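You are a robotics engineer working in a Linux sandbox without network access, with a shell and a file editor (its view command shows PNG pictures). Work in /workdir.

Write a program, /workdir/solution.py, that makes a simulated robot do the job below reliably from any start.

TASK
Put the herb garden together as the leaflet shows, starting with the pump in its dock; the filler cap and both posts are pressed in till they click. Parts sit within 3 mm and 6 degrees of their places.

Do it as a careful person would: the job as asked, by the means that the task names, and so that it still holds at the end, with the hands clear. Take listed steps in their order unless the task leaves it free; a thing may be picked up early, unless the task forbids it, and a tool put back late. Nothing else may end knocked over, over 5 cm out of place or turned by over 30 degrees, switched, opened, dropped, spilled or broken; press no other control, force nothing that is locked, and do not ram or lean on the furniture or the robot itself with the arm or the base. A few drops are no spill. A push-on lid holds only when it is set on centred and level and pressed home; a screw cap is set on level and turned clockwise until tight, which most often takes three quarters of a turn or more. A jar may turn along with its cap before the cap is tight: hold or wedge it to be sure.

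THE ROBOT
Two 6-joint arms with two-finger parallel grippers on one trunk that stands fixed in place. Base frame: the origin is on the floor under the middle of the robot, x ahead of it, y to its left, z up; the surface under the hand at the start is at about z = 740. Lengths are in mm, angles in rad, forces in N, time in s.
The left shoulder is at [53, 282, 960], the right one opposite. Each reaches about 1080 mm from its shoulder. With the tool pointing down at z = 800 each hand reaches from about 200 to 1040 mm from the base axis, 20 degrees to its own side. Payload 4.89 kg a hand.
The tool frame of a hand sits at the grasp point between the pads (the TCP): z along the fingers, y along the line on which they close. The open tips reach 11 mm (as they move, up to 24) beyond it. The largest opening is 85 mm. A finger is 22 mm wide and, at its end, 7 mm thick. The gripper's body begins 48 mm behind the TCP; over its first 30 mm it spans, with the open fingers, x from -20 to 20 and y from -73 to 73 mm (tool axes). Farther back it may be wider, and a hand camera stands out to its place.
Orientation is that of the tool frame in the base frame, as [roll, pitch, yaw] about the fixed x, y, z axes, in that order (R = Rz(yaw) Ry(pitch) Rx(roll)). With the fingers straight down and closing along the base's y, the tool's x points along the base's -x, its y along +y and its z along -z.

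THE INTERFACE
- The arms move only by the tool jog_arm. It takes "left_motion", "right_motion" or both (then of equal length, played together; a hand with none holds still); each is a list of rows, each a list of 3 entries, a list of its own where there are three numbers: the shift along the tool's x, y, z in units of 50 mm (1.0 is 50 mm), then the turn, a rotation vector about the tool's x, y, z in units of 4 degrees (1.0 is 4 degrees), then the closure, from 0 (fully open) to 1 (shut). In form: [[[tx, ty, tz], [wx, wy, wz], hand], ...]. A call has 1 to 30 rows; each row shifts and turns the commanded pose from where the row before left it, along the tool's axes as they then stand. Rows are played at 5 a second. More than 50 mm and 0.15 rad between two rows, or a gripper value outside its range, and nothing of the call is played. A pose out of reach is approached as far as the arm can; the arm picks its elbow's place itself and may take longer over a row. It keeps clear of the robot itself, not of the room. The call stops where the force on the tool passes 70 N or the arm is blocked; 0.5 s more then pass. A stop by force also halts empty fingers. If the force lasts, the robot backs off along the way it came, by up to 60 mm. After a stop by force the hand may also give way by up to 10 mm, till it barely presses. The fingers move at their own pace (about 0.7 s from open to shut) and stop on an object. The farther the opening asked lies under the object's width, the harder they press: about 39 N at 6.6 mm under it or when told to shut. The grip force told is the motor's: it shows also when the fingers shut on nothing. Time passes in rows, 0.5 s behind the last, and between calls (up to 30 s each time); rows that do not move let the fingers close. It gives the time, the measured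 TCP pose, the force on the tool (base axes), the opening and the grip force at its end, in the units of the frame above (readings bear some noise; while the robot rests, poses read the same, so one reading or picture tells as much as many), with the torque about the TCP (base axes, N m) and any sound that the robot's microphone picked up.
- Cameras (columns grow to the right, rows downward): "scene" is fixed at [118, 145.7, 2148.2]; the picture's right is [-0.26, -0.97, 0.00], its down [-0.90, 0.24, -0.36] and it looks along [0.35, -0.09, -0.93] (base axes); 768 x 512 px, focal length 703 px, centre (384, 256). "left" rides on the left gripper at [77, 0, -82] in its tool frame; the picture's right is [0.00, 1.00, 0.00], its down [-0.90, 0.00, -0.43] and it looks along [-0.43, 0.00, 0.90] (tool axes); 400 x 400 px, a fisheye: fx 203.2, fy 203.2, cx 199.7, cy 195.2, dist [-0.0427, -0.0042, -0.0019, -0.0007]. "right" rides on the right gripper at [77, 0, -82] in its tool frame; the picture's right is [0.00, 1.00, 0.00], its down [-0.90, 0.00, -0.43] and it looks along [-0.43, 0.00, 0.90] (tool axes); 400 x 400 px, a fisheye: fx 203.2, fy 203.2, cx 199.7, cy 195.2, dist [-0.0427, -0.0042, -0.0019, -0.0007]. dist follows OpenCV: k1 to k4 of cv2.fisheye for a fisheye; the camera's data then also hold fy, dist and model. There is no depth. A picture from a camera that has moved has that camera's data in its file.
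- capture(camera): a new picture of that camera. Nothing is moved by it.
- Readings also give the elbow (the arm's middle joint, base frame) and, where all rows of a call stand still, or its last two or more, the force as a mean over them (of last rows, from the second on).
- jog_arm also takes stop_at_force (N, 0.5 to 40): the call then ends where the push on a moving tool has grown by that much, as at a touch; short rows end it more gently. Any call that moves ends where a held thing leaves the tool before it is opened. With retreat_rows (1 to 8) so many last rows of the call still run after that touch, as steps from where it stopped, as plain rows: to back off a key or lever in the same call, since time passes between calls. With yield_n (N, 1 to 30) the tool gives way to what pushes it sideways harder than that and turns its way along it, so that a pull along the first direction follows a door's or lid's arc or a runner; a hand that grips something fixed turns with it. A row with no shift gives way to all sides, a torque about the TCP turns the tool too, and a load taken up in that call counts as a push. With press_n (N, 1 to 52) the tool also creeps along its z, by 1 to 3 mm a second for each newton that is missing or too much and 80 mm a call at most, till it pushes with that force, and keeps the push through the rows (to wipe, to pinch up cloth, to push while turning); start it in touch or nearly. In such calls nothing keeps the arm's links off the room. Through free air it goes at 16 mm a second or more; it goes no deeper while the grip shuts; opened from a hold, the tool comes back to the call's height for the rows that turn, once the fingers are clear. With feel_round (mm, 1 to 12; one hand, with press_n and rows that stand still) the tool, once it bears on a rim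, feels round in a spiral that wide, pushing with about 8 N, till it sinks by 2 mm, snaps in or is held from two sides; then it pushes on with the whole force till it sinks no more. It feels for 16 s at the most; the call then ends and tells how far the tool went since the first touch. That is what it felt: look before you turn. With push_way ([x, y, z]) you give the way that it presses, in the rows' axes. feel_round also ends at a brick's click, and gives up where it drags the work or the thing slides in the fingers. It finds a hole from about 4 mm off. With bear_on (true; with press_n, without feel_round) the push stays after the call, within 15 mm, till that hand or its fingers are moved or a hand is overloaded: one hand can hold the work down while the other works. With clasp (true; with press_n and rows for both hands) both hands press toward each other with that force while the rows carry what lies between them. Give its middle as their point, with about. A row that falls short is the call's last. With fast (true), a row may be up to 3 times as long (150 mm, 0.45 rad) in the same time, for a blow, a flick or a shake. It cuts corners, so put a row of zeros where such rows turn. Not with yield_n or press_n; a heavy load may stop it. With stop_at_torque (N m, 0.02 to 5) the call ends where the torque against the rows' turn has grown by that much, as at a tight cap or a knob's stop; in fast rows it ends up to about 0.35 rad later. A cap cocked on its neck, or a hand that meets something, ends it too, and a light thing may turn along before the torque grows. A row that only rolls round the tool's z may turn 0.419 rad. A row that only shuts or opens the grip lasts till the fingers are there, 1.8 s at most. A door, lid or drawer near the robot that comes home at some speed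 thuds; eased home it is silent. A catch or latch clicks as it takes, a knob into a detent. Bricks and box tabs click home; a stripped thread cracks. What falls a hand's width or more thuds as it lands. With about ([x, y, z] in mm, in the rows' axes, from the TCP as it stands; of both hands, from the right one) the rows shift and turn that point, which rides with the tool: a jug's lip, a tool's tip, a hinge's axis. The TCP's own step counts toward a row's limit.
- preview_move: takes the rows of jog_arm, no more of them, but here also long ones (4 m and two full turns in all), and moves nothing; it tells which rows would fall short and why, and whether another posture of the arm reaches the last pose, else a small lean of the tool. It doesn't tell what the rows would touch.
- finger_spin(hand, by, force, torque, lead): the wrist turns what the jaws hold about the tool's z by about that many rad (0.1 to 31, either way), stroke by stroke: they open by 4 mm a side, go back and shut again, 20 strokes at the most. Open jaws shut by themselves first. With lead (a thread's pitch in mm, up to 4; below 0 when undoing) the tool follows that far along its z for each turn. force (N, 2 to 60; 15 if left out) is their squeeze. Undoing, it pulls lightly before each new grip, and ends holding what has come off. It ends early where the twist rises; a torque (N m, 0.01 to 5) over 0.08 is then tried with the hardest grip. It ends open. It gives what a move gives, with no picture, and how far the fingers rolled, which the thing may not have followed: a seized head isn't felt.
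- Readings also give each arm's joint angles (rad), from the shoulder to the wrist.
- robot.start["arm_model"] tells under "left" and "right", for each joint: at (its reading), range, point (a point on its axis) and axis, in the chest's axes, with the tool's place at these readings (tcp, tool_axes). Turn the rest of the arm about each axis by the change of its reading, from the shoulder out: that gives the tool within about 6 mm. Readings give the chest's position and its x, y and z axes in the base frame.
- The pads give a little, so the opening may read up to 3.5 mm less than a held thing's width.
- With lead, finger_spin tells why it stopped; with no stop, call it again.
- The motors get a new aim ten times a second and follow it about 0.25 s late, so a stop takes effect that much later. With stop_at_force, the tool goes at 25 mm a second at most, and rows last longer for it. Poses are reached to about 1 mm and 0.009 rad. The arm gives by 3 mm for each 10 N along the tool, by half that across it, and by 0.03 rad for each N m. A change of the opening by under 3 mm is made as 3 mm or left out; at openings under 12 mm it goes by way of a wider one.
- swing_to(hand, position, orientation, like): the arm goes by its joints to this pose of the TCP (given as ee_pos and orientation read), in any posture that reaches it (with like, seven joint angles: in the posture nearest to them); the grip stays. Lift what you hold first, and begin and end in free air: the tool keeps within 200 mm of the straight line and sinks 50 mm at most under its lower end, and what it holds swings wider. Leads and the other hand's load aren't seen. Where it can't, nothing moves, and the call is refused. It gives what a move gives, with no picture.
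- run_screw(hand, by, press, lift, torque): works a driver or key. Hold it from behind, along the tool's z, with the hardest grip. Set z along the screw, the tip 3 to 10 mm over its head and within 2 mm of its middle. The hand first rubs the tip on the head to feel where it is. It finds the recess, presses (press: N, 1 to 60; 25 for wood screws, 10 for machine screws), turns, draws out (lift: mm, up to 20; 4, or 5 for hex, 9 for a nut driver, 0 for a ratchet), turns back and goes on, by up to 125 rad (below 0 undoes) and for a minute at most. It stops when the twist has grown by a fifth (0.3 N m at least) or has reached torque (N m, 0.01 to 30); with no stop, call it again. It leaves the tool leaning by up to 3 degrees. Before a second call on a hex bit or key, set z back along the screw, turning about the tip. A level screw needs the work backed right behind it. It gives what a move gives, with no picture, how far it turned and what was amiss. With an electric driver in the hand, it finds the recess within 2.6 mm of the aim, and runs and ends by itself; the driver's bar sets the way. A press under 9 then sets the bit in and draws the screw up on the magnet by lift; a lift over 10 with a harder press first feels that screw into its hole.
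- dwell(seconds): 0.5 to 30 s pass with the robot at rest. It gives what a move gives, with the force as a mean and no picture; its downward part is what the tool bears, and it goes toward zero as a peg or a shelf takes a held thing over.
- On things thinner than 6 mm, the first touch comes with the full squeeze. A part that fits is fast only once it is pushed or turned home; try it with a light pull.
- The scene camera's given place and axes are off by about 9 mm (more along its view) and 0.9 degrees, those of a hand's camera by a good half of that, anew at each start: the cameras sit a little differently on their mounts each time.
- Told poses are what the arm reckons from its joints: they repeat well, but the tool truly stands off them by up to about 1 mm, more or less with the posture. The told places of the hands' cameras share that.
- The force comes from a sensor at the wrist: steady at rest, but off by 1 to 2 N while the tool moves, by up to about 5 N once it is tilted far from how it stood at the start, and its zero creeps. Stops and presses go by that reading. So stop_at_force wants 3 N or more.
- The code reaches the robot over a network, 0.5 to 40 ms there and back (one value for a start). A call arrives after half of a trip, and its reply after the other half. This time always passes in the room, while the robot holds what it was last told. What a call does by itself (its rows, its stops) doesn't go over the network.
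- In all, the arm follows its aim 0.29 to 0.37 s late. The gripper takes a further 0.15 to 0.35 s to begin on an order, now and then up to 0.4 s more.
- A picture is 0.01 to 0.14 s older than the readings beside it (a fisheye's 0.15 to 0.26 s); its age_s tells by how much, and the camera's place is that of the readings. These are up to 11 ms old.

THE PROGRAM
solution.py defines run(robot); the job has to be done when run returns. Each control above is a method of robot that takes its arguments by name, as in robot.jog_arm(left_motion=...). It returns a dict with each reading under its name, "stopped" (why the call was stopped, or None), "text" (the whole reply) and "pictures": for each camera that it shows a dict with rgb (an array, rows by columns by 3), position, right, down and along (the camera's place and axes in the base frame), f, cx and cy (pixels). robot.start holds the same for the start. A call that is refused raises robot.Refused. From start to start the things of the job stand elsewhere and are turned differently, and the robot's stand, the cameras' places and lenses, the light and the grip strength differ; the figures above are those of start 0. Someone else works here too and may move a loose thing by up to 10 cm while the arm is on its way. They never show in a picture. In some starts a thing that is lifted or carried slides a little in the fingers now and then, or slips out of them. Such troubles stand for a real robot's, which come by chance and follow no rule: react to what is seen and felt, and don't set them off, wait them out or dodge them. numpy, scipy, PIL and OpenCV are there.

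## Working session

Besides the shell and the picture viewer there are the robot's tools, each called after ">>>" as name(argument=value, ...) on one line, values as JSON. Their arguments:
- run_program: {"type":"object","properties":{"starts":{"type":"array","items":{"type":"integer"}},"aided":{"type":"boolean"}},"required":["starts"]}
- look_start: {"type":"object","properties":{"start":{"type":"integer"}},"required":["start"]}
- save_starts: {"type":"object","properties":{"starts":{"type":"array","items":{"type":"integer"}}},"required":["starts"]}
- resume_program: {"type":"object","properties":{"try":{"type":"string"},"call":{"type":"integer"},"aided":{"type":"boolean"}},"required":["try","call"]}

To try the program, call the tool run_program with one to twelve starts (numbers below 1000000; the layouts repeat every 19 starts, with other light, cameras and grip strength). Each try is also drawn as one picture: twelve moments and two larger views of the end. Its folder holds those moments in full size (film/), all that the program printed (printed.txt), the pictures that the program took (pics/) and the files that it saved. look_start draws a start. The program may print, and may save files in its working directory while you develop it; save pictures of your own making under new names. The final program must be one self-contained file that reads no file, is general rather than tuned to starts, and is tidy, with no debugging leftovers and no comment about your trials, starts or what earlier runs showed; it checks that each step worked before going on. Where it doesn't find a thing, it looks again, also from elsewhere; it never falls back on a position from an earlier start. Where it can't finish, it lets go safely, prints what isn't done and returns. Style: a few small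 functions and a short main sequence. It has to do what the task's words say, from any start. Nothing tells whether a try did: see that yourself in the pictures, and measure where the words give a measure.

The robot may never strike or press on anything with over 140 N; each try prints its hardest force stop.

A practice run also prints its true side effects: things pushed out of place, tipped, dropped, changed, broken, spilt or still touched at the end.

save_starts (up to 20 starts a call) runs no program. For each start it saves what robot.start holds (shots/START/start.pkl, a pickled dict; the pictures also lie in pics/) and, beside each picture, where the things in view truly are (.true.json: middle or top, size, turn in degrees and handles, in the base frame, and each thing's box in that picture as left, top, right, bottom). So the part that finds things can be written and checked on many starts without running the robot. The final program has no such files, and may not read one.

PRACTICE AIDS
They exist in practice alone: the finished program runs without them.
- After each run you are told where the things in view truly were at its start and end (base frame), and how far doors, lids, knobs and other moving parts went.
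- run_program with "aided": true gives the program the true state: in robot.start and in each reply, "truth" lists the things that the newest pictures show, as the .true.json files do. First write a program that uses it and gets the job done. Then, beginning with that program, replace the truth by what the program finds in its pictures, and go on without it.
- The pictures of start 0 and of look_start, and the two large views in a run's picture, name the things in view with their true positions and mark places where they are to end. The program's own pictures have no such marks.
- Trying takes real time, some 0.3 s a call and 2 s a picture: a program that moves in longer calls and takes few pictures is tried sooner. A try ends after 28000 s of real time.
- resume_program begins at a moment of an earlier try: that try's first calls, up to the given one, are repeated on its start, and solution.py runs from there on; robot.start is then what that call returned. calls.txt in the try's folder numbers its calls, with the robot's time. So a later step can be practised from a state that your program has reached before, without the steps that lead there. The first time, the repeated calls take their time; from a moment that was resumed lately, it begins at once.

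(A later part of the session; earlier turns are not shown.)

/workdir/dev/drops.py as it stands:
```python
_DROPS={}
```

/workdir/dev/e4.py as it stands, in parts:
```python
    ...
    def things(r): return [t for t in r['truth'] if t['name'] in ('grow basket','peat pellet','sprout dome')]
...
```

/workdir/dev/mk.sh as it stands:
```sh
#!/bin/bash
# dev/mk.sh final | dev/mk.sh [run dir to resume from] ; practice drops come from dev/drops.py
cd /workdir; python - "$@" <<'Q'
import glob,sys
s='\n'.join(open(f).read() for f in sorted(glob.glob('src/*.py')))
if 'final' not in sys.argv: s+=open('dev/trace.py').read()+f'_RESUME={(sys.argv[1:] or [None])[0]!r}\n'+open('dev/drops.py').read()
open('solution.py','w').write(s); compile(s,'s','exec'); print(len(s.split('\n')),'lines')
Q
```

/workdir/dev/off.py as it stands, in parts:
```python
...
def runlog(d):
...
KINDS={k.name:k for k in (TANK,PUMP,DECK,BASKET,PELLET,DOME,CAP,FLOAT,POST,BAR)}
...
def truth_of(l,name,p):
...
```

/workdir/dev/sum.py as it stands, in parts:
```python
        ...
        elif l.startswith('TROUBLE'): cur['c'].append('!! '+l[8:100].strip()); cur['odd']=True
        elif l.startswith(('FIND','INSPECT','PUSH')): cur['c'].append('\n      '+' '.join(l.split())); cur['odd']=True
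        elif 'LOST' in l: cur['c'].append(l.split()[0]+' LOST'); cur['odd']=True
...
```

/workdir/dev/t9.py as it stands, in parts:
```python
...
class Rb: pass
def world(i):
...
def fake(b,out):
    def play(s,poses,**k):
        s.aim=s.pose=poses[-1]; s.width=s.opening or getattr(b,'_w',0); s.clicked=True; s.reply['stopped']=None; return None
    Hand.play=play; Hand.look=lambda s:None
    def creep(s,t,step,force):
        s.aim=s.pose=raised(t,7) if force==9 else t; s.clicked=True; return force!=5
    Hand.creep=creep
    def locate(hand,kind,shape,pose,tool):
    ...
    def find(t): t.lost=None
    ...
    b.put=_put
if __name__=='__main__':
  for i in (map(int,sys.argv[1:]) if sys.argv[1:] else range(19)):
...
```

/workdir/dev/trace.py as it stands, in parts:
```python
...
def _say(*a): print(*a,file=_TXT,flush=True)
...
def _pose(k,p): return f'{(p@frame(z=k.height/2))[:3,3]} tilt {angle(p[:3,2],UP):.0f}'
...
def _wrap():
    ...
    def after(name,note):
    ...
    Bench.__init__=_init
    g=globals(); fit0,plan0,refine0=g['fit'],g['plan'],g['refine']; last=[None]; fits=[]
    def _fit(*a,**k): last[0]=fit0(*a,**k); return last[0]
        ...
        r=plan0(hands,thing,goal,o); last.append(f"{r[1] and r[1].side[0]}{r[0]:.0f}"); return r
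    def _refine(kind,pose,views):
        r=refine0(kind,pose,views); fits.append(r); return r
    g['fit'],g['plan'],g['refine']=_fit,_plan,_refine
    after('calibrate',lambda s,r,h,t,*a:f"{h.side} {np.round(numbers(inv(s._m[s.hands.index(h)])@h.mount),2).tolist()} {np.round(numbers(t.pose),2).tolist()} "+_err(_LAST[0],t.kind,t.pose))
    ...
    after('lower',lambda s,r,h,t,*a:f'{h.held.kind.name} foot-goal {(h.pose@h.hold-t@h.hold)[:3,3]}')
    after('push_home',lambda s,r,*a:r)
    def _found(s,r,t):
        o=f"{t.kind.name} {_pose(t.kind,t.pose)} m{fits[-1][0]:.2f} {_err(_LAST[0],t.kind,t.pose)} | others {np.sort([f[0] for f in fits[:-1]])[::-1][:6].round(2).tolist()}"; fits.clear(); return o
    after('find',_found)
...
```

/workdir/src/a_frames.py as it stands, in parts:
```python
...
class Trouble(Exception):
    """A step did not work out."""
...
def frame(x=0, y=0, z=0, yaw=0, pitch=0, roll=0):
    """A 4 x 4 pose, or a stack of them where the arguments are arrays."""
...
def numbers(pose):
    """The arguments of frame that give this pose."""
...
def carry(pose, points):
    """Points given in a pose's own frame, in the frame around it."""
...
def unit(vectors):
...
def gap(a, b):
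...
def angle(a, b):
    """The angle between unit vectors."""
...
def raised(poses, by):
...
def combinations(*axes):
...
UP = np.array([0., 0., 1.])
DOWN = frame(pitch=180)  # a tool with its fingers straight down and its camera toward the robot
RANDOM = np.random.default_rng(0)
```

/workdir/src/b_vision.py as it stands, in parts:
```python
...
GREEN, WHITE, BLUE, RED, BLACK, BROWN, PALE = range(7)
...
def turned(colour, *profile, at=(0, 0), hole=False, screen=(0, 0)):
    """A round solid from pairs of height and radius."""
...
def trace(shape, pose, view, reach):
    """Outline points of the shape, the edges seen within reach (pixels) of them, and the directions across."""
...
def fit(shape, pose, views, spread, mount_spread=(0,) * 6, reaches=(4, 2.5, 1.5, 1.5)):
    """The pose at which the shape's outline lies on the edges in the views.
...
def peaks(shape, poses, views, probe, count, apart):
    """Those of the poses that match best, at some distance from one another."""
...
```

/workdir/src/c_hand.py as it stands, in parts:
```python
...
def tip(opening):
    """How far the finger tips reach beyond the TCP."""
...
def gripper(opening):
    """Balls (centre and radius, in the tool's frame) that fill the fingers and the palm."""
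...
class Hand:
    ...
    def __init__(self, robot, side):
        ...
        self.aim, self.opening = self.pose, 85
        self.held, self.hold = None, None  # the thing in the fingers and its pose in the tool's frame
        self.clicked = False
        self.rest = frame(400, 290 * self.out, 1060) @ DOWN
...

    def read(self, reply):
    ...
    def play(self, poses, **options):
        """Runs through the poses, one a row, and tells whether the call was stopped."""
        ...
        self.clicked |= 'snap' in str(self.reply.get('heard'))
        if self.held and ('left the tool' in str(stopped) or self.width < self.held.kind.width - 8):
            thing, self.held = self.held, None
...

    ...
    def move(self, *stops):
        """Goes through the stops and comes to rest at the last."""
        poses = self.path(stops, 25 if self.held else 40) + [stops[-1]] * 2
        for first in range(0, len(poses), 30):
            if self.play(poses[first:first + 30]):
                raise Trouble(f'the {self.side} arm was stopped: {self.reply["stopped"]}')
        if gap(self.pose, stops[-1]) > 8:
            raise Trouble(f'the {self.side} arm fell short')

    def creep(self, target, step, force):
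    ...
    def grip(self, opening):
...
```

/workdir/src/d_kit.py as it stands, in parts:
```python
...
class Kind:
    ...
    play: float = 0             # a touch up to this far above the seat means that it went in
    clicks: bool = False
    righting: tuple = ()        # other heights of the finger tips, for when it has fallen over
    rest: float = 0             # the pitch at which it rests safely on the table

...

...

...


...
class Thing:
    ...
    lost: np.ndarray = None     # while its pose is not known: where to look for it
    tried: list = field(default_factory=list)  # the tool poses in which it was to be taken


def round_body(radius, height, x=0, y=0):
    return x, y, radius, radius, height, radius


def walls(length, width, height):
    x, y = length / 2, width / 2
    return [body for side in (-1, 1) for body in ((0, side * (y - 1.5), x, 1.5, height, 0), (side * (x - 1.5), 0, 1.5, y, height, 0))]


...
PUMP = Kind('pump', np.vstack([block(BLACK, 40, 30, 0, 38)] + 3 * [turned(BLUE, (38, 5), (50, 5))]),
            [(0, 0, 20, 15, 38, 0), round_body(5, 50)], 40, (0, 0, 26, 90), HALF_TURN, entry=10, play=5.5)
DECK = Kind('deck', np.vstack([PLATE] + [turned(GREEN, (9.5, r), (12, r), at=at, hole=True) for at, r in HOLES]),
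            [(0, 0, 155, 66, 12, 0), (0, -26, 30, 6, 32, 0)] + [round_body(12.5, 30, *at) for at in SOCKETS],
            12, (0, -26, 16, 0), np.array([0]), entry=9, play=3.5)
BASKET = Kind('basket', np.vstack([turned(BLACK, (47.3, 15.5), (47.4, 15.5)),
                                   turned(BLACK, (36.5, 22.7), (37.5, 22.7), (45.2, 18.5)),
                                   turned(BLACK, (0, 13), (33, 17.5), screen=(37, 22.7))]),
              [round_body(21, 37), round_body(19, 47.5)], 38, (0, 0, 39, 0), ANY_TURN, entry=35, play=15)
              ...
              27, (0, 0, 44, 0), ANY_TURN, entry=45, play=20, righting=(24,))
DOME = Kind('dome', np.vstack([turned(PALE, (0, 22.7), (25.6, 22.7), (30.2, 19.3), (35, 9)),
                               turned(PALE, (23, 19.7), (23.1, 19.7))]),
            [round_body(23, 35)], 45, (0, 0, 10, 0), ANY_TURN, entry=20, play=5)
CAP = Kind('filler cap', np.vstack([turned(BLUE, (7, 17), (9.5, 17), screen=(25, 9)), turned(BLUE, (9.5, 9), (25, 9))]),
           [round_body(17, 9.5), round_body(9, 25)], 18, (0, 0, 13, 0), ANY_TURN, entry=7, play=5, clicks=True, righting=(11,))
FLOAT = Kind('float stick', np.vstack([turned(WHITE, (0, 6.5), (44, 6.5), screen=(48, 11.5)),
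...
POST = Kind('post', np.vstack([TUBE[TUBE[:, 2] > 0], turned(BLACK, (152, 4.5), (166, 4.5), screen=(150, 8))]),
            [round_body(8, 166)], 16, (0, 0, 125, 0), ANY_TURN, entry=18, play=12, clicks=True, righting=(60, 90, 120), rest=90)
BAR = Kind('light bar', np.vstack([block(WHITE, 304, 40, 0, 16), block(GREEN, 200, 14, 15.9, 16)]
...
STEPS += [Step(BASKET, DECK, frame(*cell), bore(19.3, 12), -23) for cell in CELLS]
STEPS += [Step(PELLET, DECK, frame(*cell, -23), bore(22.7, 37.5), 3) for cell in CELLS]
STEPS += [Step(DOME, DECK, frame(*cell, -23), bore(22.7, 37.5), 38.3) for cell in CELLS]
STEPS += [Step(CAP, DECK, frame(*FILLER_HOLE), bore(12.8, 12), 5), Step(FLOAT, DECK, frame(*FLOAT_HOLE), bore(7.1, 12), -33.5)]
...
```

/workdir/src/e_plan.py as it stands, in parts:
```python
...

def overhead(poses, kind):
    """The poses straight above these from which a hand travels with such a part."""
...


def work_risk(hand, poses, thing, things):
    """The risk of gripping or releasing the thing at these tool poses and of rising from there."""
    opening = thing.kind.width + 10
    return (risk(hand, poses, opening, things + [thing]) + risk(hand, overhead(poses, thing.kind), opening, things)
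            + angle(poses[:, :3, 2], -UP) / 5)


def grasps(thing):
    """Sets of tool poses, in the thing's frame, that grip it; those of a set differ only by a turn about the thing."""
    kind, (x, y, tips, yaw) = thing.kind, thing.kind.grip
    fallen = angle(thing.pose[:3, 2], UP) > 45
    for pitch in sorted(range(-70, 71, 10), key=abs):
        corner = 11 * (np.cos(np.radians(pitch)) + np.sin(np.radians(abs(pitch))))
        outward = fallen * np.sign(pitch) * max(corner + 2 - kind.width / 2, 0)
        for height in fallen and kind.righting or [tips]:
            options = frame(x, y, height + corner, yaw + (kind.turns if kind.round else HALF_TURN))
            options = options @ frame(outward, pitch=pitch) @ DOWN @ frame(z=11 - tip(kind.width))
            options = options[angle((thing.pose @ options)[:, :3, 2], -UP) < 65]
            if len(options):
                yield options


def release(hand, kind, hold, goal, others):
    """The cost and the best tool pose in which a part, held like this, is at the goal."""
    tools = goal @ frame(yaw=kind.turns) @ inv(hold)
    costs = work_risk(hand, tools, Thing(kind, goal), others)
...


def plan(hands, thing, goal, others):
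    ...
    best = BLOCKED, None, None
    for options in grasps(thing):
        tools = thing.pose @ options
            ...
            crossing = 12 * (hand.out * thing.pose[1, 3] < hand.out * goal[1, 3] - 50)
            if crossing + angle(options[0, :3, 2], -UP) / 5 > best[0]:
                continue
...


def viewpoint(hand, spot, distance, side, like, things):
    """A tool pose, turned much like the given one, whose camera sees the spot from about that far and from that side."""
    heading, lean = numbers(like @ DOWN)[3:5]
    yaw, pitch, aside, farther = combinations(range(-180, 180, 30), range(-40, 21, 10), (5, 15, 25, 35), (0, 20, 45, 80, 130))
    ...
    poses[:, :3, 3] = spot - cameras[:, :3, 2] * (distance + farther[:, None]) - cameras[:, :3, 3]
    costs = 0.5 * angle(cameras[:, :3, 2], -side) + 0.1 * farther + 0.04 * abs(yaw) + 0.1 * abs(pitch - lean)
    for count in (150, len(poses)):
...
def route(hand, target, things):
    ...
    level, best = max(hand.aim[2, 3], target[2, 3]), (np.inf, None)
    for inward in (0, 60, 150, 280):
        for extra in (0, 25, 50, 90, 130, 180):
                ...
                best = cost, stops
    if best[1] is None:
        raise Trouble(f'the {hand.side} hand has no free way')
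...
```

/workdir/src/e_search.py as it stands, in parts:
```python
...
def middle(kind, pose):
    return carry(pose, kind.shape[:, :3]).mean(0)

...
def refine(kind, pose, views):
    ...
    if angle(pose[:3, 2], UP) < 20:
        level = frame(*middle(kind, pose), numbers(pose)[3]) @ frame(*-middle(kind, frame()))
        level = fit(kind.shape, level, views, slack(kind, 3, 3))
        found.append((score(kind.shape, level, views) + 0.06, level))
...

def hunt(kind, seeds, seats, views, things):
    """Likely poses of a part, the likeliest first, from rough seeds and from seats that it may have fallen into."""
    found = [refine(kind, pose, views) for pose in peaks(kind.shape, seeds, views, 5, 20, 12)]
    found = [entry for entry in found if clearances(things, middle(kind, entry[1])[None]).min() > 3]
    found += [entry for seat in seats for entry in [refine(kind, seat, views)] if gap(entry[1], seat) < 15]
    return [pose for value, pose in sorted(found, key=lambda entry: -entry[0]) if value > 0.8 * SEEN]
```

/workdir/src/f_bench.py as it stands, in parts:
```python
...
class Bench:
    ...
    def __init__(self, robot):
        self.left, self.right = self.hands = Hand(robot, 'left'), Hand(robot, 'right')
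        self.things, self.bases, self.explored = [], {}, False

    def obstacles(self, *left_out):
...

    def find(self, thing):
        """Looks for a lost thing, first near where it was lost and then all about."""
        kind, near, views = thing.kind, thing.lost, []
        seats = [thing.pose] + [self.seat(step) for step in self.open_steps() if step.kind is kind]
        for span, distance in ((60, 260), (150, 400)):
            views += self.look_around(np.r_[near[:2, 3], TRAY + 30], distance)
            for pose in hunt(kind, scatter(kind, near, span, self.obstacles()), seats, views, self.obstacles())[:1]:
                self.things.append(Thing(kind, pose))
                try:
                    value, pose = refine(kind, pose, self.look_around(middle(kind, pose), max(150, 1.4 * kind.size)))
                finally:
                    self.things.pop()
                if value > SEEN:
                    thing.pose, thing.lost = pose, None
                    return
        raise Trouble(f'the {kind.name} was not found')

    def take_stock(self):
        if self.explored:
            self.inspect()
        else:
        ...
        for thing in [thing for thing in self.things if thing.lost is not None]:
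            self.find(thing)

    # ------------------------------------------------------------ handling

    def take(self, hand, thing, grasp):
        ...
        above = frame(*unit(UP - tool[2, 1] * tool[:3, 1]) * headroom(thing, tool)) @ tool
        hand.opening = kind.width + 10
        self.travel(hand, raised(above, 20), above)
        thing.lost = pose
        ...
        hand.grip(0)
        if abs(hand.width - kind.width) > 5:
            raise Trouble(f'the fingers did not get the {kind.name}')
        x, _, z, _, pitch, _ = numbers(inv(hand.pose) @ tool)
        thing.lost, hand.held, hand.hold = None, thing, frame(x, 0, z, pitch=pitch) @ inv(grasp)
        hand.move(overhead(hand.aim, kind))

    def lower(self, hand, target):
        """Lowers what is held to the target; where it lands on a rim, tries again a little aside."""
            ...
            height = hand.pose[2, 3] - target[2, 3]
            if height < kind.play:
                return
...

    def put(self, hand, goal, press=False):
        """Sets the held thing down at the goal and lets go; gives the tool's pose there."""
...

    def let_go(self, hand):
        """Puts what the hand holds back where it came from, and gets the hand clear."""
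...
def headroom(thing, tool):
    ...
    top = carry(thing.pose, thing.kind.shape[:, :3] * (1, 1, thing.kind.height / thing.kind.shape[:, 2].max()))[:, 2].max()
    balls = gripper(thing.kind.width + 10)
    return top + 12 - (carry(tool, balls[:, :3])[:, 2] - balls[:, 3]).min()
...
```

```bash
cd /workdir && cp -r src tmp/src_013 && python - <<'Q'
import re
def sub(f,a,b):
    s=open(f).read(); assert s.count(a)==1,(f,a,s.count(a)); open(f,'w').write(s.replace(a,b))
k='src/d_kit.py'
sub(k,'''DOME = Kind('dome', np.vstack([turned(PALE, (0, 22.7), (25.6, 22.7), (30.2, 19.3), (35, 9)),
                               turned(PALE, (23, 19.7), (23.1, 19.7))]),
            [round_body(23, 35)], 45, (0, 0, 10, 0), ANY_TURN, entry=20, play=5)''',
'''DOME = Kind('dome', turned(PALE, (0, 22.7), (25.6, 22.7), (30.2, 19.3), (35, 9)), [round_body(23, 35)],
            45, (0, 0, 10, 0), ANY_TURN, entry=20, play=12, soft=True)''')
sub(k,'''    clicks: bool = False
''','''    clicks: bool = False
    soft: bool = False          # the grip squeezes it out of shape
''')
sub(k,'''BASKET = Kind('basket', np.vstack([turned(BLACK, (47.3, 15.5), (47.4, 15.5)),
                                   turned(BLACK, (36.5, 22.7), (37.5, 22.7), (45.2, 18.5)),
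''','''BASKET = Kind('basket', np.vstack([COLLAR, turned(BLACK, (47.3, 15.5), (47.4, 15.5)),
''')
sub(k,'''TUBE = ''','''COLLAR = turned(BLACK, (36.5, 22.7), (37.5, 22.7), (45.2, 18.5))
TUBE = ''')
sub(k,"frame(*cell, -23), bore(22.7, 37.5), 3)","frame(*cell, -23), BASKET.shape, 3)")
sub(k,"frame(*cell, -23), bore(22.7, 37.5), 38.3)","frame(*cell, -23), COLLAR, 38.3)")
sub(k,"HALF_TURN, entry=10, play=5.5)","HALF_TURN,\n            entry=10, play=5.5, righting=(14,))")
Q
cat > dev/x1.py <<'Q'
exec(open('/workdir/dev/off.py').read())
runs=[d.split('/')[-1] for a in sys.argv[2:] for d in sorted(glob.glob(f'/workdir/runs/{a}*'))]
for name in sys.argv[1].split(','):
  kind=KINDS[name]
  for d in runs:
    L=runlog(d); o=[]
    for i,l in enumerate(L):
        if 'confirm' not in l: continue
        n,part,p0,p=l['confirm']
        if n!=name or not part: continue
        if p0[2,3]<750 and name not in('pump',): continue
        v=l['view']; q=fit(kind.shape,p0,[v],slack(kind,2,4)); t=truth_of(l,name,q)
        hi=fit(kind.shape,raised(p0,-8.5),[v],slack(kind,2,4))
        o.append(f"{q[2,3]-p0[2,3]:.1f}/{score(kind.shape,q,[v]):.2f}"+(f"(t{t['foot_top_z'][0]-p0[2,3]:.0f},{t['tilt']})" if t else '')+f"[{hi[2,3]-p0[2,3]+8.5:.1f}/{score(kind.shape,hi,[v]):.2f}]")
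    print(name,d,*o)
Q
python dev/x1.py dome,pellet,basket 012 013
```

```text
dome 012_start0 -2.0/1.00(t-0,0)[4.2/0.99] -17.2/0.80(t-0,0)[-8.1/0.80] -2.5/0.95(t-0,0)[4.3/0.96] -0.5/0.89(t-0,0)[2.4/0.96]
dome 012_start3
dome 012_start4 -1.1/0.92(t-0,0)[7.1/0.92] 0.7/0.92(t-0,0)[0.7/0.77] 0.1/0.89(t-0,0)[1.1/0.72] 0.3/0.90(t-0,0)[8.3/0.91]
dome 012_start9 0.0/0.12[-0.1/0.22] -2.6/0.97(t-0,0)[-1.1/0.33] -1.5/0.95(t-0,0)[6.5/0.95] -0.1/0.96(t-0,0)[8.1/0.96]
dome 013_start0 0.2/0.96(t-0,0)[1.2/0.97] -7.8/0.98(t-0,0)[0.2/0.98] -3.4/0.97(t-0,0)[4.1/0.97] -3.1/0.73(t-13,90)[3.9/0.73] -8.1/0.74(t-15,90)[-0.1/0.75]
dome 013_start2 -0.0/0.95(t-0,0)[8.1/0.95] 0.0/0.96(t-0,0)[8.2/0.96] -5.3/0.93(t-0,0)[1.8/0.90] 0.1/0.97(t-0,0)[8.2/0.97]
dome 013_start3 0.7/0.99(t-0,0)[8.9/0.99] -7.1/0.94(t-0,0)[0.7/0.93] -7.3/0.96(t-0,0)[0.3/0.95] -4.5/0.91(t-0,0)[2.4/0.91]
dome 013_start5 0.2/0.98(t-0,0)[8.4/0.98] 0.7/0.97(t-0,0)[9.1/0.97]
pellet 012_start0 1.8/0.80(t0,0)[10.1/0.80] 5.2/0.87(t0,0)[14.3/0.87] 1.3/0.92(t0,0)[9.4/0.92] -0.5/0.96(t0,0)[1.0/0.93]
pellet 012_start3
pellet 012_start4 -1.1/0.94(t0,0)[5.9/0.94] -1.6/0.95(t0,0)[4.9/0.95] -1.2/0.96(t0,0)[5.8/0.96] -1.5/0.95(t0,0)[3.4/0.95]
pellet 012_start9 0.9/0.84(t0,0)[9.0/0.84] -0.8/0.98(t0,0)[6.5/0.98] -0.8/0.96(t0,0)[5.4/0.96] -0.6/0.96(t0,0)[6.3/0.96]
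pellet 013_start0 -0.4/0.96(t0,0)[1.1/0.94] -1.5/0.97(t0,0)[5.7/0.97] -1.1/0.94(t0,0)[-0.4/0.90] -0.4/0.94(t0,0)[1.1/0.91]
pellet 013_start2 -2.6/0.96(t0,0)[2.5/0.96] -3.2/0.93(t0,0)[3.3/0.93] -4.3/0.96(t0,0)[2.2/0.96] -1.6/0.91(t0,0)[2.7/0.90]
pellet 013_start3 -0.5/0.95(t0,0)[6.8/0.95] 0.2/0.93(t0,0)[7.9/0.93] 1.5/0.85(t-0,0)[9.9/0.85] 0.9/0.76(t0,0)[7.9/0.76]
pellet 013_start5 -0.4/0.96(t0,0)[7.0/0.97] -1.4/0.95(t0,0)[5.2/0.96] -1.6/0.96(t0,0)[5.3/0.96] -1.0/0.94(t0,0)[6.3/0.94]
basket 012_start0 3.1/0.90(t0,0)[11.9/0.90] 5.1/0.91(t0,0)[13.7/0.91] 5.9/0.94(t0,0)[14.3/0.94] 5.2/0.92(t0,0)[14.0/0.92]
basket 012_start3
basket 012_start4 1.9/0.90(t0,0)[10.4/0.90] 2.1/0.89(t0,0)[10.4/0.89] 1.8/0.90(t0,0)[10.3/0.90] 1.0/0.88(t0,0)[9.6/0.88]
basket 012_start9 2.3/0.87(t0,0)[10.9/0.87] 3.8/0.90(t0,0)[12.3/0.90] 5.1/0.93(t0,0)[13.6/0.93] 5.3/0.92(t0,0)[13.7/0.92]
basket 013_start0 3.9/0.92(t0,0)[12.4/0.92] 5.2/0.93(t0,0)[13.7/0.93] 5.4/0.92(t0,0)[13.6/0.92] 5.5/0.91(t0,0)[13.9/0.91]
basket 013_start2 4.7/0.94(t0,0)[13.1/0.94] 1.9/0.82(t0,0)[10.4/0.82] 1.5/0.86(t0,0)[9.8/0.86] 1.6/0.85(t0,0)[10.0/0.85]
basket 013_start3 3.3/0.96(t0,0)[11.8/0.96] 2.7/0.86(t0,0)[11.0/0.86] 2.8/0.89(t0,0)[11.3/0.89] 4.3/0.94(t0,0)[12.7/0.94]
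basket 013_start5 3.9/0.95(t0,0)[12.4/0.95] 2.1/0.86(t0,0)[10.4/0.86] 2.4/0.91(t0,0)[10.9/0.91] 1.9/0.88(t0,0)[10.4/0.88]
```

```bash
cd /workdir && python - <<'Q'
def sub(f,a,b):
    s=open(f).read(); assert s.count(a)==1,(f,a,s.count(a)); open(f,'w').write(s.replace(a,b))
k='src/d_kit.py'
sub(k,"play=12, soft=True)","play=12, push=5)")
sub(k,'''    clicks: bool = False
    soft: bool = False          # the grip squeezes it out of shape
''','''    push: float = 0             # the force, in N, with which it is pushed home
    clicks: bool = False
''')
sub(k,"entry=7, play=5, clicks=True, righting=(11,))","\n           entry=7, play=5, push=35, clicks=True, righting=(11,))")
sub(k,"ANY_TURN, entry=18, play=12, clicks=True, righting=(60, 90, 120), rest=90)","ANY_TURN,\n            entry=18, play=12, push=35, clicks=True, righting=(60, 90, 120), rest=90)")
sub(k,"ANY_TURN, \n","ANY_TURN,\n")
sub(k,'''  # the tool poses in which it was to be taken
''','''  # the tool poses in which it was to be taken

    @property
    def fallen(self):
        return self.pose[2, 2] < 0.7

    @property
    def opening(self):
        """The opening of fingers that are clear of it."""
        return 10 + (2 * self.kind.size if self.fallen and self.kind.round else self.kind.width)
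''')
h='src/c_hand.py'
sub(h,"""        self.held, self.hold = None, None  # the thing in the fingers and its pose in the tool's frame
""","""        self.held, self.hold, self.span = None, None, 0  # the thing in the fingers, its pose in the tool's frame, its width
""")
sub(h,"self.width < self.held.kind.width - 8","self.width < self.span - 7")
sub(h,'''        poses = self.path(stops, 25 if self.held else 40) + [stops[-1]] * 2
        for first in range(0, len(poses), 30):
            if self.play(poses[first:first + 30]):
                raise Trouble(f'the {self.side} arm was stopped: {self.reply["stopped"]}')
        if gap(self.pose, stops[-1]) > 8:
            raise Trouble(f'the {self.side} arm fell short')
''','''        for way in (stops, stops[-1:], stops[-1:]):
            poses = self.path(way, 25 if self.held else 40) + [stops[-1]] * 2
            for first in range(0, len(poses), 30):
                if self.play(poses[first:first + 30]):
                    raise Trouble(f'the {self.side} arm was stopped: {self.reply["stopped"]}')
            if gap(self.pose, stops[-1]) < 4:
                return
        raise Trouble(f'the {self.side} arm fell short')
''')
p='src/e_plan.py'
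s=open(p).read()
a=s.index("def work_risk"); b=s.index("def release")
s=s[:a]+'''def work_risk(hand, poses, thing, things):
    """The risk of gripping or releasing the thing at these tool poses and of rising from there."""
    return (risk(hand, poses, thing.opening, things + [thing]) + risk(hand, overhead(poses, thing.kind), thing.opening, things)
            + lean(poses) / 5)


def grasps(thing, goal):
    """Sets of tool poses, in the thing's frame, that grip it from above both where it is and at the goal.

    Those of a set differ only by a turn about the thing. Each set comes with the tool's least lean at the goal."""
    kind, (x, y, tips, yaw) = thing.kind, thing.kind.grip
    turns = kind.turns if kind.round else np.arange(0, 360, 90 if thing.fallen else 180)
    for pitch in sorted(range(-170, 181, 10), key=abs):
        cos, sin = np.cos(np.radians(pitch)), np.sin(np.radians(pitch))
        corner = 11 * (abs(cos) + abs(sin))
        outward = thing.fallen * np.sign(sin.round(2)) * max(corner + 2 - kind.width / 2, 0)
        heights = [height + corner for height in thing.fallen and kind.righting or [tips]]
        for height in heights if cos > -0.1 else [0.68 * kind.height - corner]:
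            options = frame(x, y, height, yaw + turns) @ frame(outward, pitch=pitch) @ DOWN @ frame(z=11 - tip(kind.width))
            least, options = lean(goal @ options).min(), options[lean(thing.pose @ options) < 65]
            if len(options) and least < 72:
                yield least, options


'''+s[b:]
s=s.replace('''def overhead(''','''def lean(tools):
    return angle(tools[:, :3, 2], -UP)


def overhead(''')
s=s.replace("for options in grasps(thing):","for least, options in grasps(thing, goal):")
s=s.replace("if crossing + angle(options[0, :3, 2], -UP) / 5 > best[0]:","if crossing + (least + lean(tools).min()) / 5 > best[0]:")
s=s.replace("heading, lean = numbers","heading, slant = numbers").replace("abs(pitch - lean)","abs(pitch - slant)")
a=s.index("    for inward in (0, 60"); b=s.index("    if best[1] is None:")
s=s[:a]+'''    for inward, upright in ((0, False), (60, False), (100, True), (150, False), (200, True), (280, False)):
        ends = [frame(*numbers(end @ DOWN)[:4]) @ DOWN if upright else end for end in (hand.aim, target)]
        for extra in (0, 25, 50, 90, 130, 180):
            if 0.03 * (inward + extra) > best[0]:
                break
            stops = [frame(*inward * unit(hand.rest[:2, 3] - end[:2, 3]), level + extra - end[2, 3]) @ end for end in ends]
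            path = np.array([hand.aim] + hand.path(stops + [target], 15))
            risks = risk(hand, path, max(hand.width, hand.opening), things, 10, load)
            cost = risks.mean() + 0.03 * (inward + extra)
            if cost < best[0] and risks.max() < max(BLOCKED, risks[0] + 50):
                best = cost, stops
'''+s[b:]
open(p,'w').write(s)

e='src/e_search.py'
s=open(e).read()
a=s.index("def hunt")
s=s[:a]+'''def hunt(kind, seeds, seats, views, things):
    """The match and pose of the likeliest part, from rough seeds and from seats that it may have fallen into."""
    found = [(0, None)]
    for pose in peaks(kind.shape, seeds, views, 5, 20, 12):
        value, pose = refine(kind, pose, views)
        if clearances(things, middle(kind, pose)[None]).min() > 3:
            found.append((value - 0.02 * np.clip(gap(pose, resting(kind, pose[None], things)[0]) - 2, 0, 8), pose))
    found += [entry for seat in seats for entry in [refine(kind, seat, views)] if gap(entry[1], seat) < 15]
    return max(found, key=lambda entry: entry[0])
'''
open(e,'w').write(s)
Q
sed -n '/^def scatter/,/^def refine/p' src/e_search.py; cat dev/w3.py | head -30
```

```text
def scatter(kind, around, span, things, count=40000):
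    """Random poses in which a part that fell near the given one may have come to rest: standing, lying or leaning."""
    x, y, yaw = RANDOM.normal(size=(3, count)) * np.array([[span], [span], [15]])
    tilt = np.choose(RANDOM.integers(4, size=count), [0, 90, 90 * RANDOM.random(count), 180 * RANDOM.random(count) ** 2])
    toward = RANDOM.choice(kind.turns if kind.round else [0, 90, 180, 270], count)
    poses = frame(around[0, 3] + x, around[1, 3] + y, TABLE, numbers(around)[3] + yaw + toward, tilt) @ frame(yaw=-toward)
    return resting(kind, poses, things)


def refine(kind, pose, views):
exec(open('/workdir/dev/off.py').read())
DOME.shape=turned(PALE,(0,22.7),(25.6,22.7),(30.2,19.3),(35,9))
for d,i,c in (('013_start0',150,(831,-225,766)),('013_start0',161,(829,-226,766)),('013_start0',172,(833,-229,761)),('013_start5',82,(877,-290,761)),('013_start0',56,(594,-424,761))):
    L=runlog(d); vs=[L[j]['view'] for j in range(i,i+3)]; print(d,i,L[i]['name'])
    out=[]
    for tilt,yaws in ((0,[0]),(90,range(0,360,30)),(180,[0])):
        best=None
        for yaw in yaws:
            p=frame(*c,yaw,tilt)@frame(z=-17.5); p=climb(DOME.shape,p,vs,slack(DOME,3,3,6)); p=fit(DOME.shape,p,vs,slack(DOME,3,3,4)); s=[match(DOME.shape,p[None],vs,k)[0] for k in (2,1.2,.8)]
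            if best is None or s[1]>best[0][1]: best=s,p
        print('  ',tilt,np.array(best[0]),(best[1]@frame(z=17.5))[:3,3],angle(best[1][:3,2],UP).round())
```

```bash
cd /workdir && python - <<'Q'
def sub(f,a,b):
    s=open(f).read(); assert s.count(a)==1,(f,a,s.count(a)); open(f,'w').write(s.replace(a,b))
def between(f,a,b,new):
    s=open(f).read(); i=s.index(a); j=s.index(b,i) if b else len(s); open(f,'w').write(s[:i]+new+s[j:])
p='src/e_plan.py'
sub(p,"""    turns = kind.turns if kind.round else np.arange(0, 360, 90 if thing.fallen else 180)
""","""    fallen = thing.fallen or Thing(kind, goal).fallen
    turns = kind.turns if kind.round else np.arange(0, 360, 90 if fallen else 180)
""")
sub(p,"outward = thing.fallen *","outward = fallen *"); sub(p,"in thing.fallen and kind.righting","in fallen and kind.righting")
e='src/e_search.py'
between(e,"def scatter","def refine",'''def centred(kind, poses):
    """The poses of parts that have their middle at the given ones."""
    return poses @ frame(z=-kind.height / 2)


def scatter(kind, around, span, things, count):
    """Random poses in which a part that fell near the given one may have come to rest: standing, lying or leaning."""
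    x, y, yaw = RANDOM.normal(size=(3, count)) * np.array([[span], [span], [15]])
    tilt = np.choose(RANDOM.integers(6, size=count), [0, 90, 90, 180, *RANDOM.random((2, count)) * [[90], [180]]])
    toward = RANDOM.choice(kind.turns if kind.round else [0, 90, 180, 270], count)
    poses = frame(*middle(kind, around)) @ frame(x, y, 0, numbers(around)[3] + yaw + toward, tilt) @ frame(yaw=-toward)
    return resting(kind, centred(kind, poses), things)


''')
sub(e,"return carry(pose, kind.shape[:, :3]).mean(0)","return (pose @ frame(z=kind.height / 2))[:3, 3]")
sub(e,"level = frame(*middle(kind, pose), numbers(pose)[3]) @ frame(*-middle(kind, frame()))\n        level = fit(kind.shape, level, views, slack(kind, 3, 3))",
 "level = fit(kind.shape, centred(kind, frame(*middle(kind, pose), numbers(pose)[3])), views, slack(kind, 3, 3))")
f='src/f_bench.py'
sub(f,"""        self.things, self.bases, self.explored = [], {}, False
""","""        self.things, self.bases = [], {}
        self.explored = False
        self.fresh = False  # whether nothing has been put in since the garden was last looked over
""")
between(f,"    def find(self","    def take_stock",'''    def find(self, thing):
        """Looks for a lost thing, first near where it was lost and then all about."""
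        kind, near, others, views = thing.kind, thing.lost, self.obstacles(), []
        seats = [thing.pose] + [self.seat(step) for step in self.open_steps() if step.kind is kind]
        for span, distance in ((60, 260), (150, 400)):
            views += self.look_around(np.r_[middle(kind, near)[:2], TRAY + 30], distance)
            value, pose = hunt(kind, scatter(kind, near, span, others, 60000), seats, views, others)
            if value > 0.8 * SEEN:
                self.things.append(Thing(kind, pose))
                try:
                    close = self.look_around(middle(kind, pose), max(150, 1.4 * kind.size))
                finally:
                    self.things.pop()
                value, pose = hunt(kind, np.vstack([[pose], scatter(kind, pose, 6, others, 6000)]), seats, close, others)
            if value > SEEN:
                thing.pose, thing.lost = pose, None
                return
        raise Trouble(f'the {kind.name} was not found')

''')
sub(f,"""            self.find(thing)

    # ---""","""            self.find(thing)
        self.fresh = True

    # ---""")
sub(f,"hand.opening = kind.width + 10\n        self.travel(hand, raised(above","hand.opening = thing.opening\n        self.travel(hand, raised(above")
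sub(f,"if abs(hand.width - kind.width) > 5:","if not 0.7 * kind.width < hand.width < thing.opening - 5:")
sub(f,"""        thing.lost, hand.held, hand.hold = None, thing, frame(x, 0, z, pitch=pitch) @ inv(grasp)
""","""        hand.held, hand.hold, hand.span = thing, frame(x, 0, z, pitch=pitch) @ inv(grasp), hand.width
        thing.lost = None
""")
sub(f,"def lower(self, hand, target):","def lower(self, hand, target, play):")
sub(f,"if height < kind.play:","if height < play:")
between(f,"    def put(self","    def let_go",'''    def put(self, hand, goal, into_seat):
        """Sets the held thing down at the goal and lets go; gives the tool's pose there."""
        thing, kind = hand.held, hand.held.kind
        _, target = release(hand, kind, hand.hold, goal, self.obstacles(thing))
        self.travel(hand, overhead(target, kind), raised(target, kind.entry + 15))
        hand.clicked = False
        self.lower(hand, target, kind.play if into_seat else np.inf)
        if into_seat and kind.clicks and not hand.clicked:
            hand.creep(raised(hand.aim, -20), 1.5, 25)
        thing.pose, thing.tried, hand.held = target @ hand.hold, [], None
        hand.grip(thing.opening)
        hand.move(raised(hand.aim, headroom(thing, hand.aim) + 15))
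        return target

    def push_home(self, thing, goal):
        """Presses on the thing's top with the shut finger tips, and checks by touch that it is home."""
        kind = thing.kind
        _, hand, grasp = plan(self.hands, thing, goal, self.obstacles(thing))
        if hand:
            tool = thing.pose @ grasp
            edge = tool @ frame(-11 * np.clip(10 * tool[2, 0], -1, 1), 0, tip(0))
            target = frame(*np.r_[middle(kind, thing.pose)[:2], goal[2, 3] + kind.height] - edge[:3, 3]) @ tool
            hand.opening, hand.clicked = 0, False
            self.travel(hand, raised(target, 40), raised(target, 15))
            hand.creep(raised(target, -5 - kind.push / 2), 1, kind.push)
            home = hand.clicked or abs(hand.pose[2, 3] - target[2, 3]) < 3
            hand.move(raised(target, 40))
        if not (hand and home):
            thing.lost = thing.pose
            raise Trouble(f'the {kind.name} does not go home')

    def spots(self, thing, pitch):
        """Free places before the tank where the thing can stand (at pitch 0) or lie (at pitch 90)."""
        kind, others = thing.kind, self.obstacles(thing)
        x, yaw = combinations((0, -70, 70), (0, 90, 180, 270) if pitch else (0,) if kind.round else (0, 90))
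        poses = resting(kind, centred(kind, self.bases[ROOM].pose @ frame(x, -150, TABLE, yaw, pitch)), [])
        return [pose for pose in poses
                if clearances(others, carry(raised(pose, 3), kind.shape[:, :3])).min() > 2 and offset(kind, thing.pose, pose) > 10]

    def relay(self, thing, goal):
        """Moves the thing to a free spot where that makes the way to the goal easier, and tells whether it did."""
        kind, others = thing.kind, self.obstacles(thing)
        best, stations = (plan(self.hands, thing, goal, others)[0] - 10, None), [(0, goal)]
        if best[0] < 40:
            return False
        for pitch in [90] if kind.rest else [0, 90] if kind.round and thing.fallen else [0]:
            onwards = [(min(np.hypot(rest, plan(self.hands, Thing(kind, spot), pose, others)[0]) for rest, pose in stations), spot)
                       for spot in self.spots(thing, pitch)]
            onwards.sort(key=lambda entry: entry[0])
            stations += onwards[:1]
            for onward, spot in onwards:
                if onward < best[0]:
                    cost, hand, grasp = plan(self.hands, thing, spot, others)
                    if hand and np.hypot(cost, onward) < best[0]:
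                        best = np.hypot(cost, onward), (hand, grasp, spot)
        if best[1]:
            hand, grasp, spot = best[1]
            self.take(hand, thing, grasp)
            self.put(hand, spot, False)
            if thing.fallen:
                thing.lost = thing.pose
                self.find(thing)
        return bool(best[1])

    def bring(self, thing, step):
        """Brings the thing into the step's seat, and tells whether it clicked."""
        kind, goal, others = thing.kind, self.seat(step), self.obstacles(thing)
        for _ in range(3):
            if not self.relay(thing, goal):
                break
        _, hand, grasp = plan(self.hands, thing, goal, others)
        if not hand:
            thing.lost = thing.pose
            raise Trouble(f'no hand can bring the {kind.name} to its seat')
        mate = self.locate(hand, kind, step.mate, self.mate(step), release(hand, kind, inv(grasp), goal, others)[1])
        if mate is not None:
            goal = raised(mate, step.height)
        elif not self.fresh:
            raise Trouble(f'the seat of the {kind.name} does not show')
        self.take(hand, thing, grasp)
        tool = self.put(hand, goal, True)
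        if not kind.push:
            pose = self.locate(hand, kind, kind.shape, thing.pose, tool)
            if pose is None or offset(kind, pose, goal) > 4:
                thing.lost = thing.pose
                raise Trouble(f'the {kind.name} does not sit right')
            thing.pose = pose
        return hand.clicked

    def install(self, step):
        """Does one step of the leaflet with the loose part that suits best."""
        kind, goal = step.kind, self.seat(step)
        loose = [thing for thing in self.things if thing.kind is kind and not thing.step]
        thing = min(loose, key=lambda thing: (gap(thing.pose, goal) > 20, thing.pose[2, 2] > 0.99, thing.pose[0, 3]))
        clicked = offset(kind, thing.pose, goal) > 4 and self.bring(thing, step)
        if kind.push and not clicked:
            self.push_home(thing, goal)
        thing.step, self.fresh = step, False
        if kind is DECK:
            thing.pose = frame(*numbers(thing.pose)[:2], goal[2, 3], numbers(thing.pose)[3])
            self.calibrate(self.right, thing, 900)

''')
sub(f,"balls = gripper(thing.kind.width + 10)","balls = gripper(thing.opening)")
t='dev/trace.py'
sub(t,"after('push_home',lambda s,r,*a:r)","after('push_home',lambda s,r,*a:'')")
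sub(t,"""    def _refine(kind,pose,views):
        r=refine0(kind,pose,views); fits.append(r); return r
    g['fit'],g['plan'],g['refine']=_fit,_plan,_refine""","""    def _hunt(kind,*a):
        r=refine0(kind,*a); fits.append(r); _say('HUNT',f'{r[0]:.2f}',r[1] is not None and _pose(kind,r[1])); return r
    g['fit'],g['plan'],g['hunt']=_fit,_plan,_hunt""")
sub(t,"g['plan'],g['refine']; last","g['plan'],g['hunt']; last")
sub(t,""" | others {np.sort([f[0] for f in fits[:-1]])[::-1][:6].round(2).tolist()}""","")
s='dev/sum.py'
sub(s,"        elif l.startswith(('FIND','INSPECT','PUSH')):","        elif 'push_home/creep' in l: cur['c'].append('push%.1f'%(float(re.search(r'lag\\[(.*?)\\]',l)[1].split()[2])-(7.5 if 'dome' in cur['h'] else 22.5)))\n        elif l.startswith('INSPECT'): cur['c'].append('lost'+l.split('lost')[1].strip())\n        elif l.startswith('FIND'):")
Q
sed -i 's/s.aim=s.pose=raised(t,7) if force==9 else t/s.aim=s.pose=raised(t,7) if force==9 else raised(t,7.5) if step==1 else t/; s/return force!=5/return force!=5 or step==1/; s/s.width=s.opening or/s.span=0; s.width=s.opening or/' dev/t9.py; time python dev/t9.py 2 & (time python dev/t9.py 12); wait
```

```text
12 845,-114:  pu:l-0/14r-0/26 de:l-30/31 ba:r-10/23 ba:r-10/22 ba:r-0/21 ba:r-10/22 pe:r-10/30 pe:r-10/29 pe:r-10/29 pe:r-10/28 do:r-10/27 do:r-20/32 do:r-20/36 do:r-10/27 fi:l-30/32 fl:l-10/17 po:(41°205)l-60/42 po:l-20/22 li:l-20/40r-20/32 47
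2 895,-64:  pu:l-0/15r-10/34 de:l-40/36 ba:r-30/28 ba:r-20/28 ba:r-20/29 ba:r-20/28 pe:r-30/36 pe:r-20/34 pe:r-20/33 pe:r-20/32 do:r-30/35 do:r-20/37 do:r-20/36 do:r-20/33 fi:l-30/33 fl:l-10/18 po:(29°145)l-60/44 po:l-20/26 li:l-10/38r60/51 67
real	0m47.651s
user	0m47.226s
sys	0m0.155s

real	1m7.574s
user	1m6.603s
sys	0m0.507s
```

```bash
cd /workdir && cat > dev/x2.py <<'Q'
src=open('/workdir/dev/t9.py').read(); exec(src[:src.index("if __name__")])
rng=np.random.default_rng(1)
for i in map(int,sys.argv[1:]):
  for si,tilts in ((0,(90,90)),(2,(75,180)),(6,(85,180)),(10,(90,180)),(14,(116,180)),(15,(84,)),(16,(90,))):
    for tilt in tilts:
        b=world(i); out=[]; fake(b,out); t0=time.time(); step=STEPS[si]; kind=step.kind
        for s in STEPS[:si]:
            c=[t for t in b.things if t.kind is s.kind and not t.step]
            if c: c[0].pose=b.seat(s); c[0].step=s
        c=[t for t in b.things if t.kind is kind and not t.step]
        if not c: continue
        t=c[0]; side=1 if t.pose[1,3]>b.bases[TANK].pose[1,3] else -1
        for _ in range(200):
            toward=rng.choice(kind.turns if kind.round else [0,90])
            p=resting(kind,centred(kind,b.bases[ROOM].pose@frame(-side*rng.uniform(190,400),rng.uniform(-150,80),740,rng.uniform(0,360),tilt)@frame(yaw=toward))[None],b.obstacles(t))[0]
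            if middle(kind,p)[2]<775 and clearances([o for o in b.obstacles(t) if o.kind.name not in('tray',ROOM.name)],carry(p,kind.shape[:,:3])).min()>12: break
        t.pose=p
        try: b.install(step)
        except Trouble as e: out.append(f'!!{e}')
        print(i,kind.name,tilt,middle(kind,p).round(),''.join(out),round(time.time()-t0),flush=True)
Q
dev/mk.sh; nohup python dev/x2.py 0 2 12 > tmp/x2.txt 2>&1 &
```

```text
1157 lines
```

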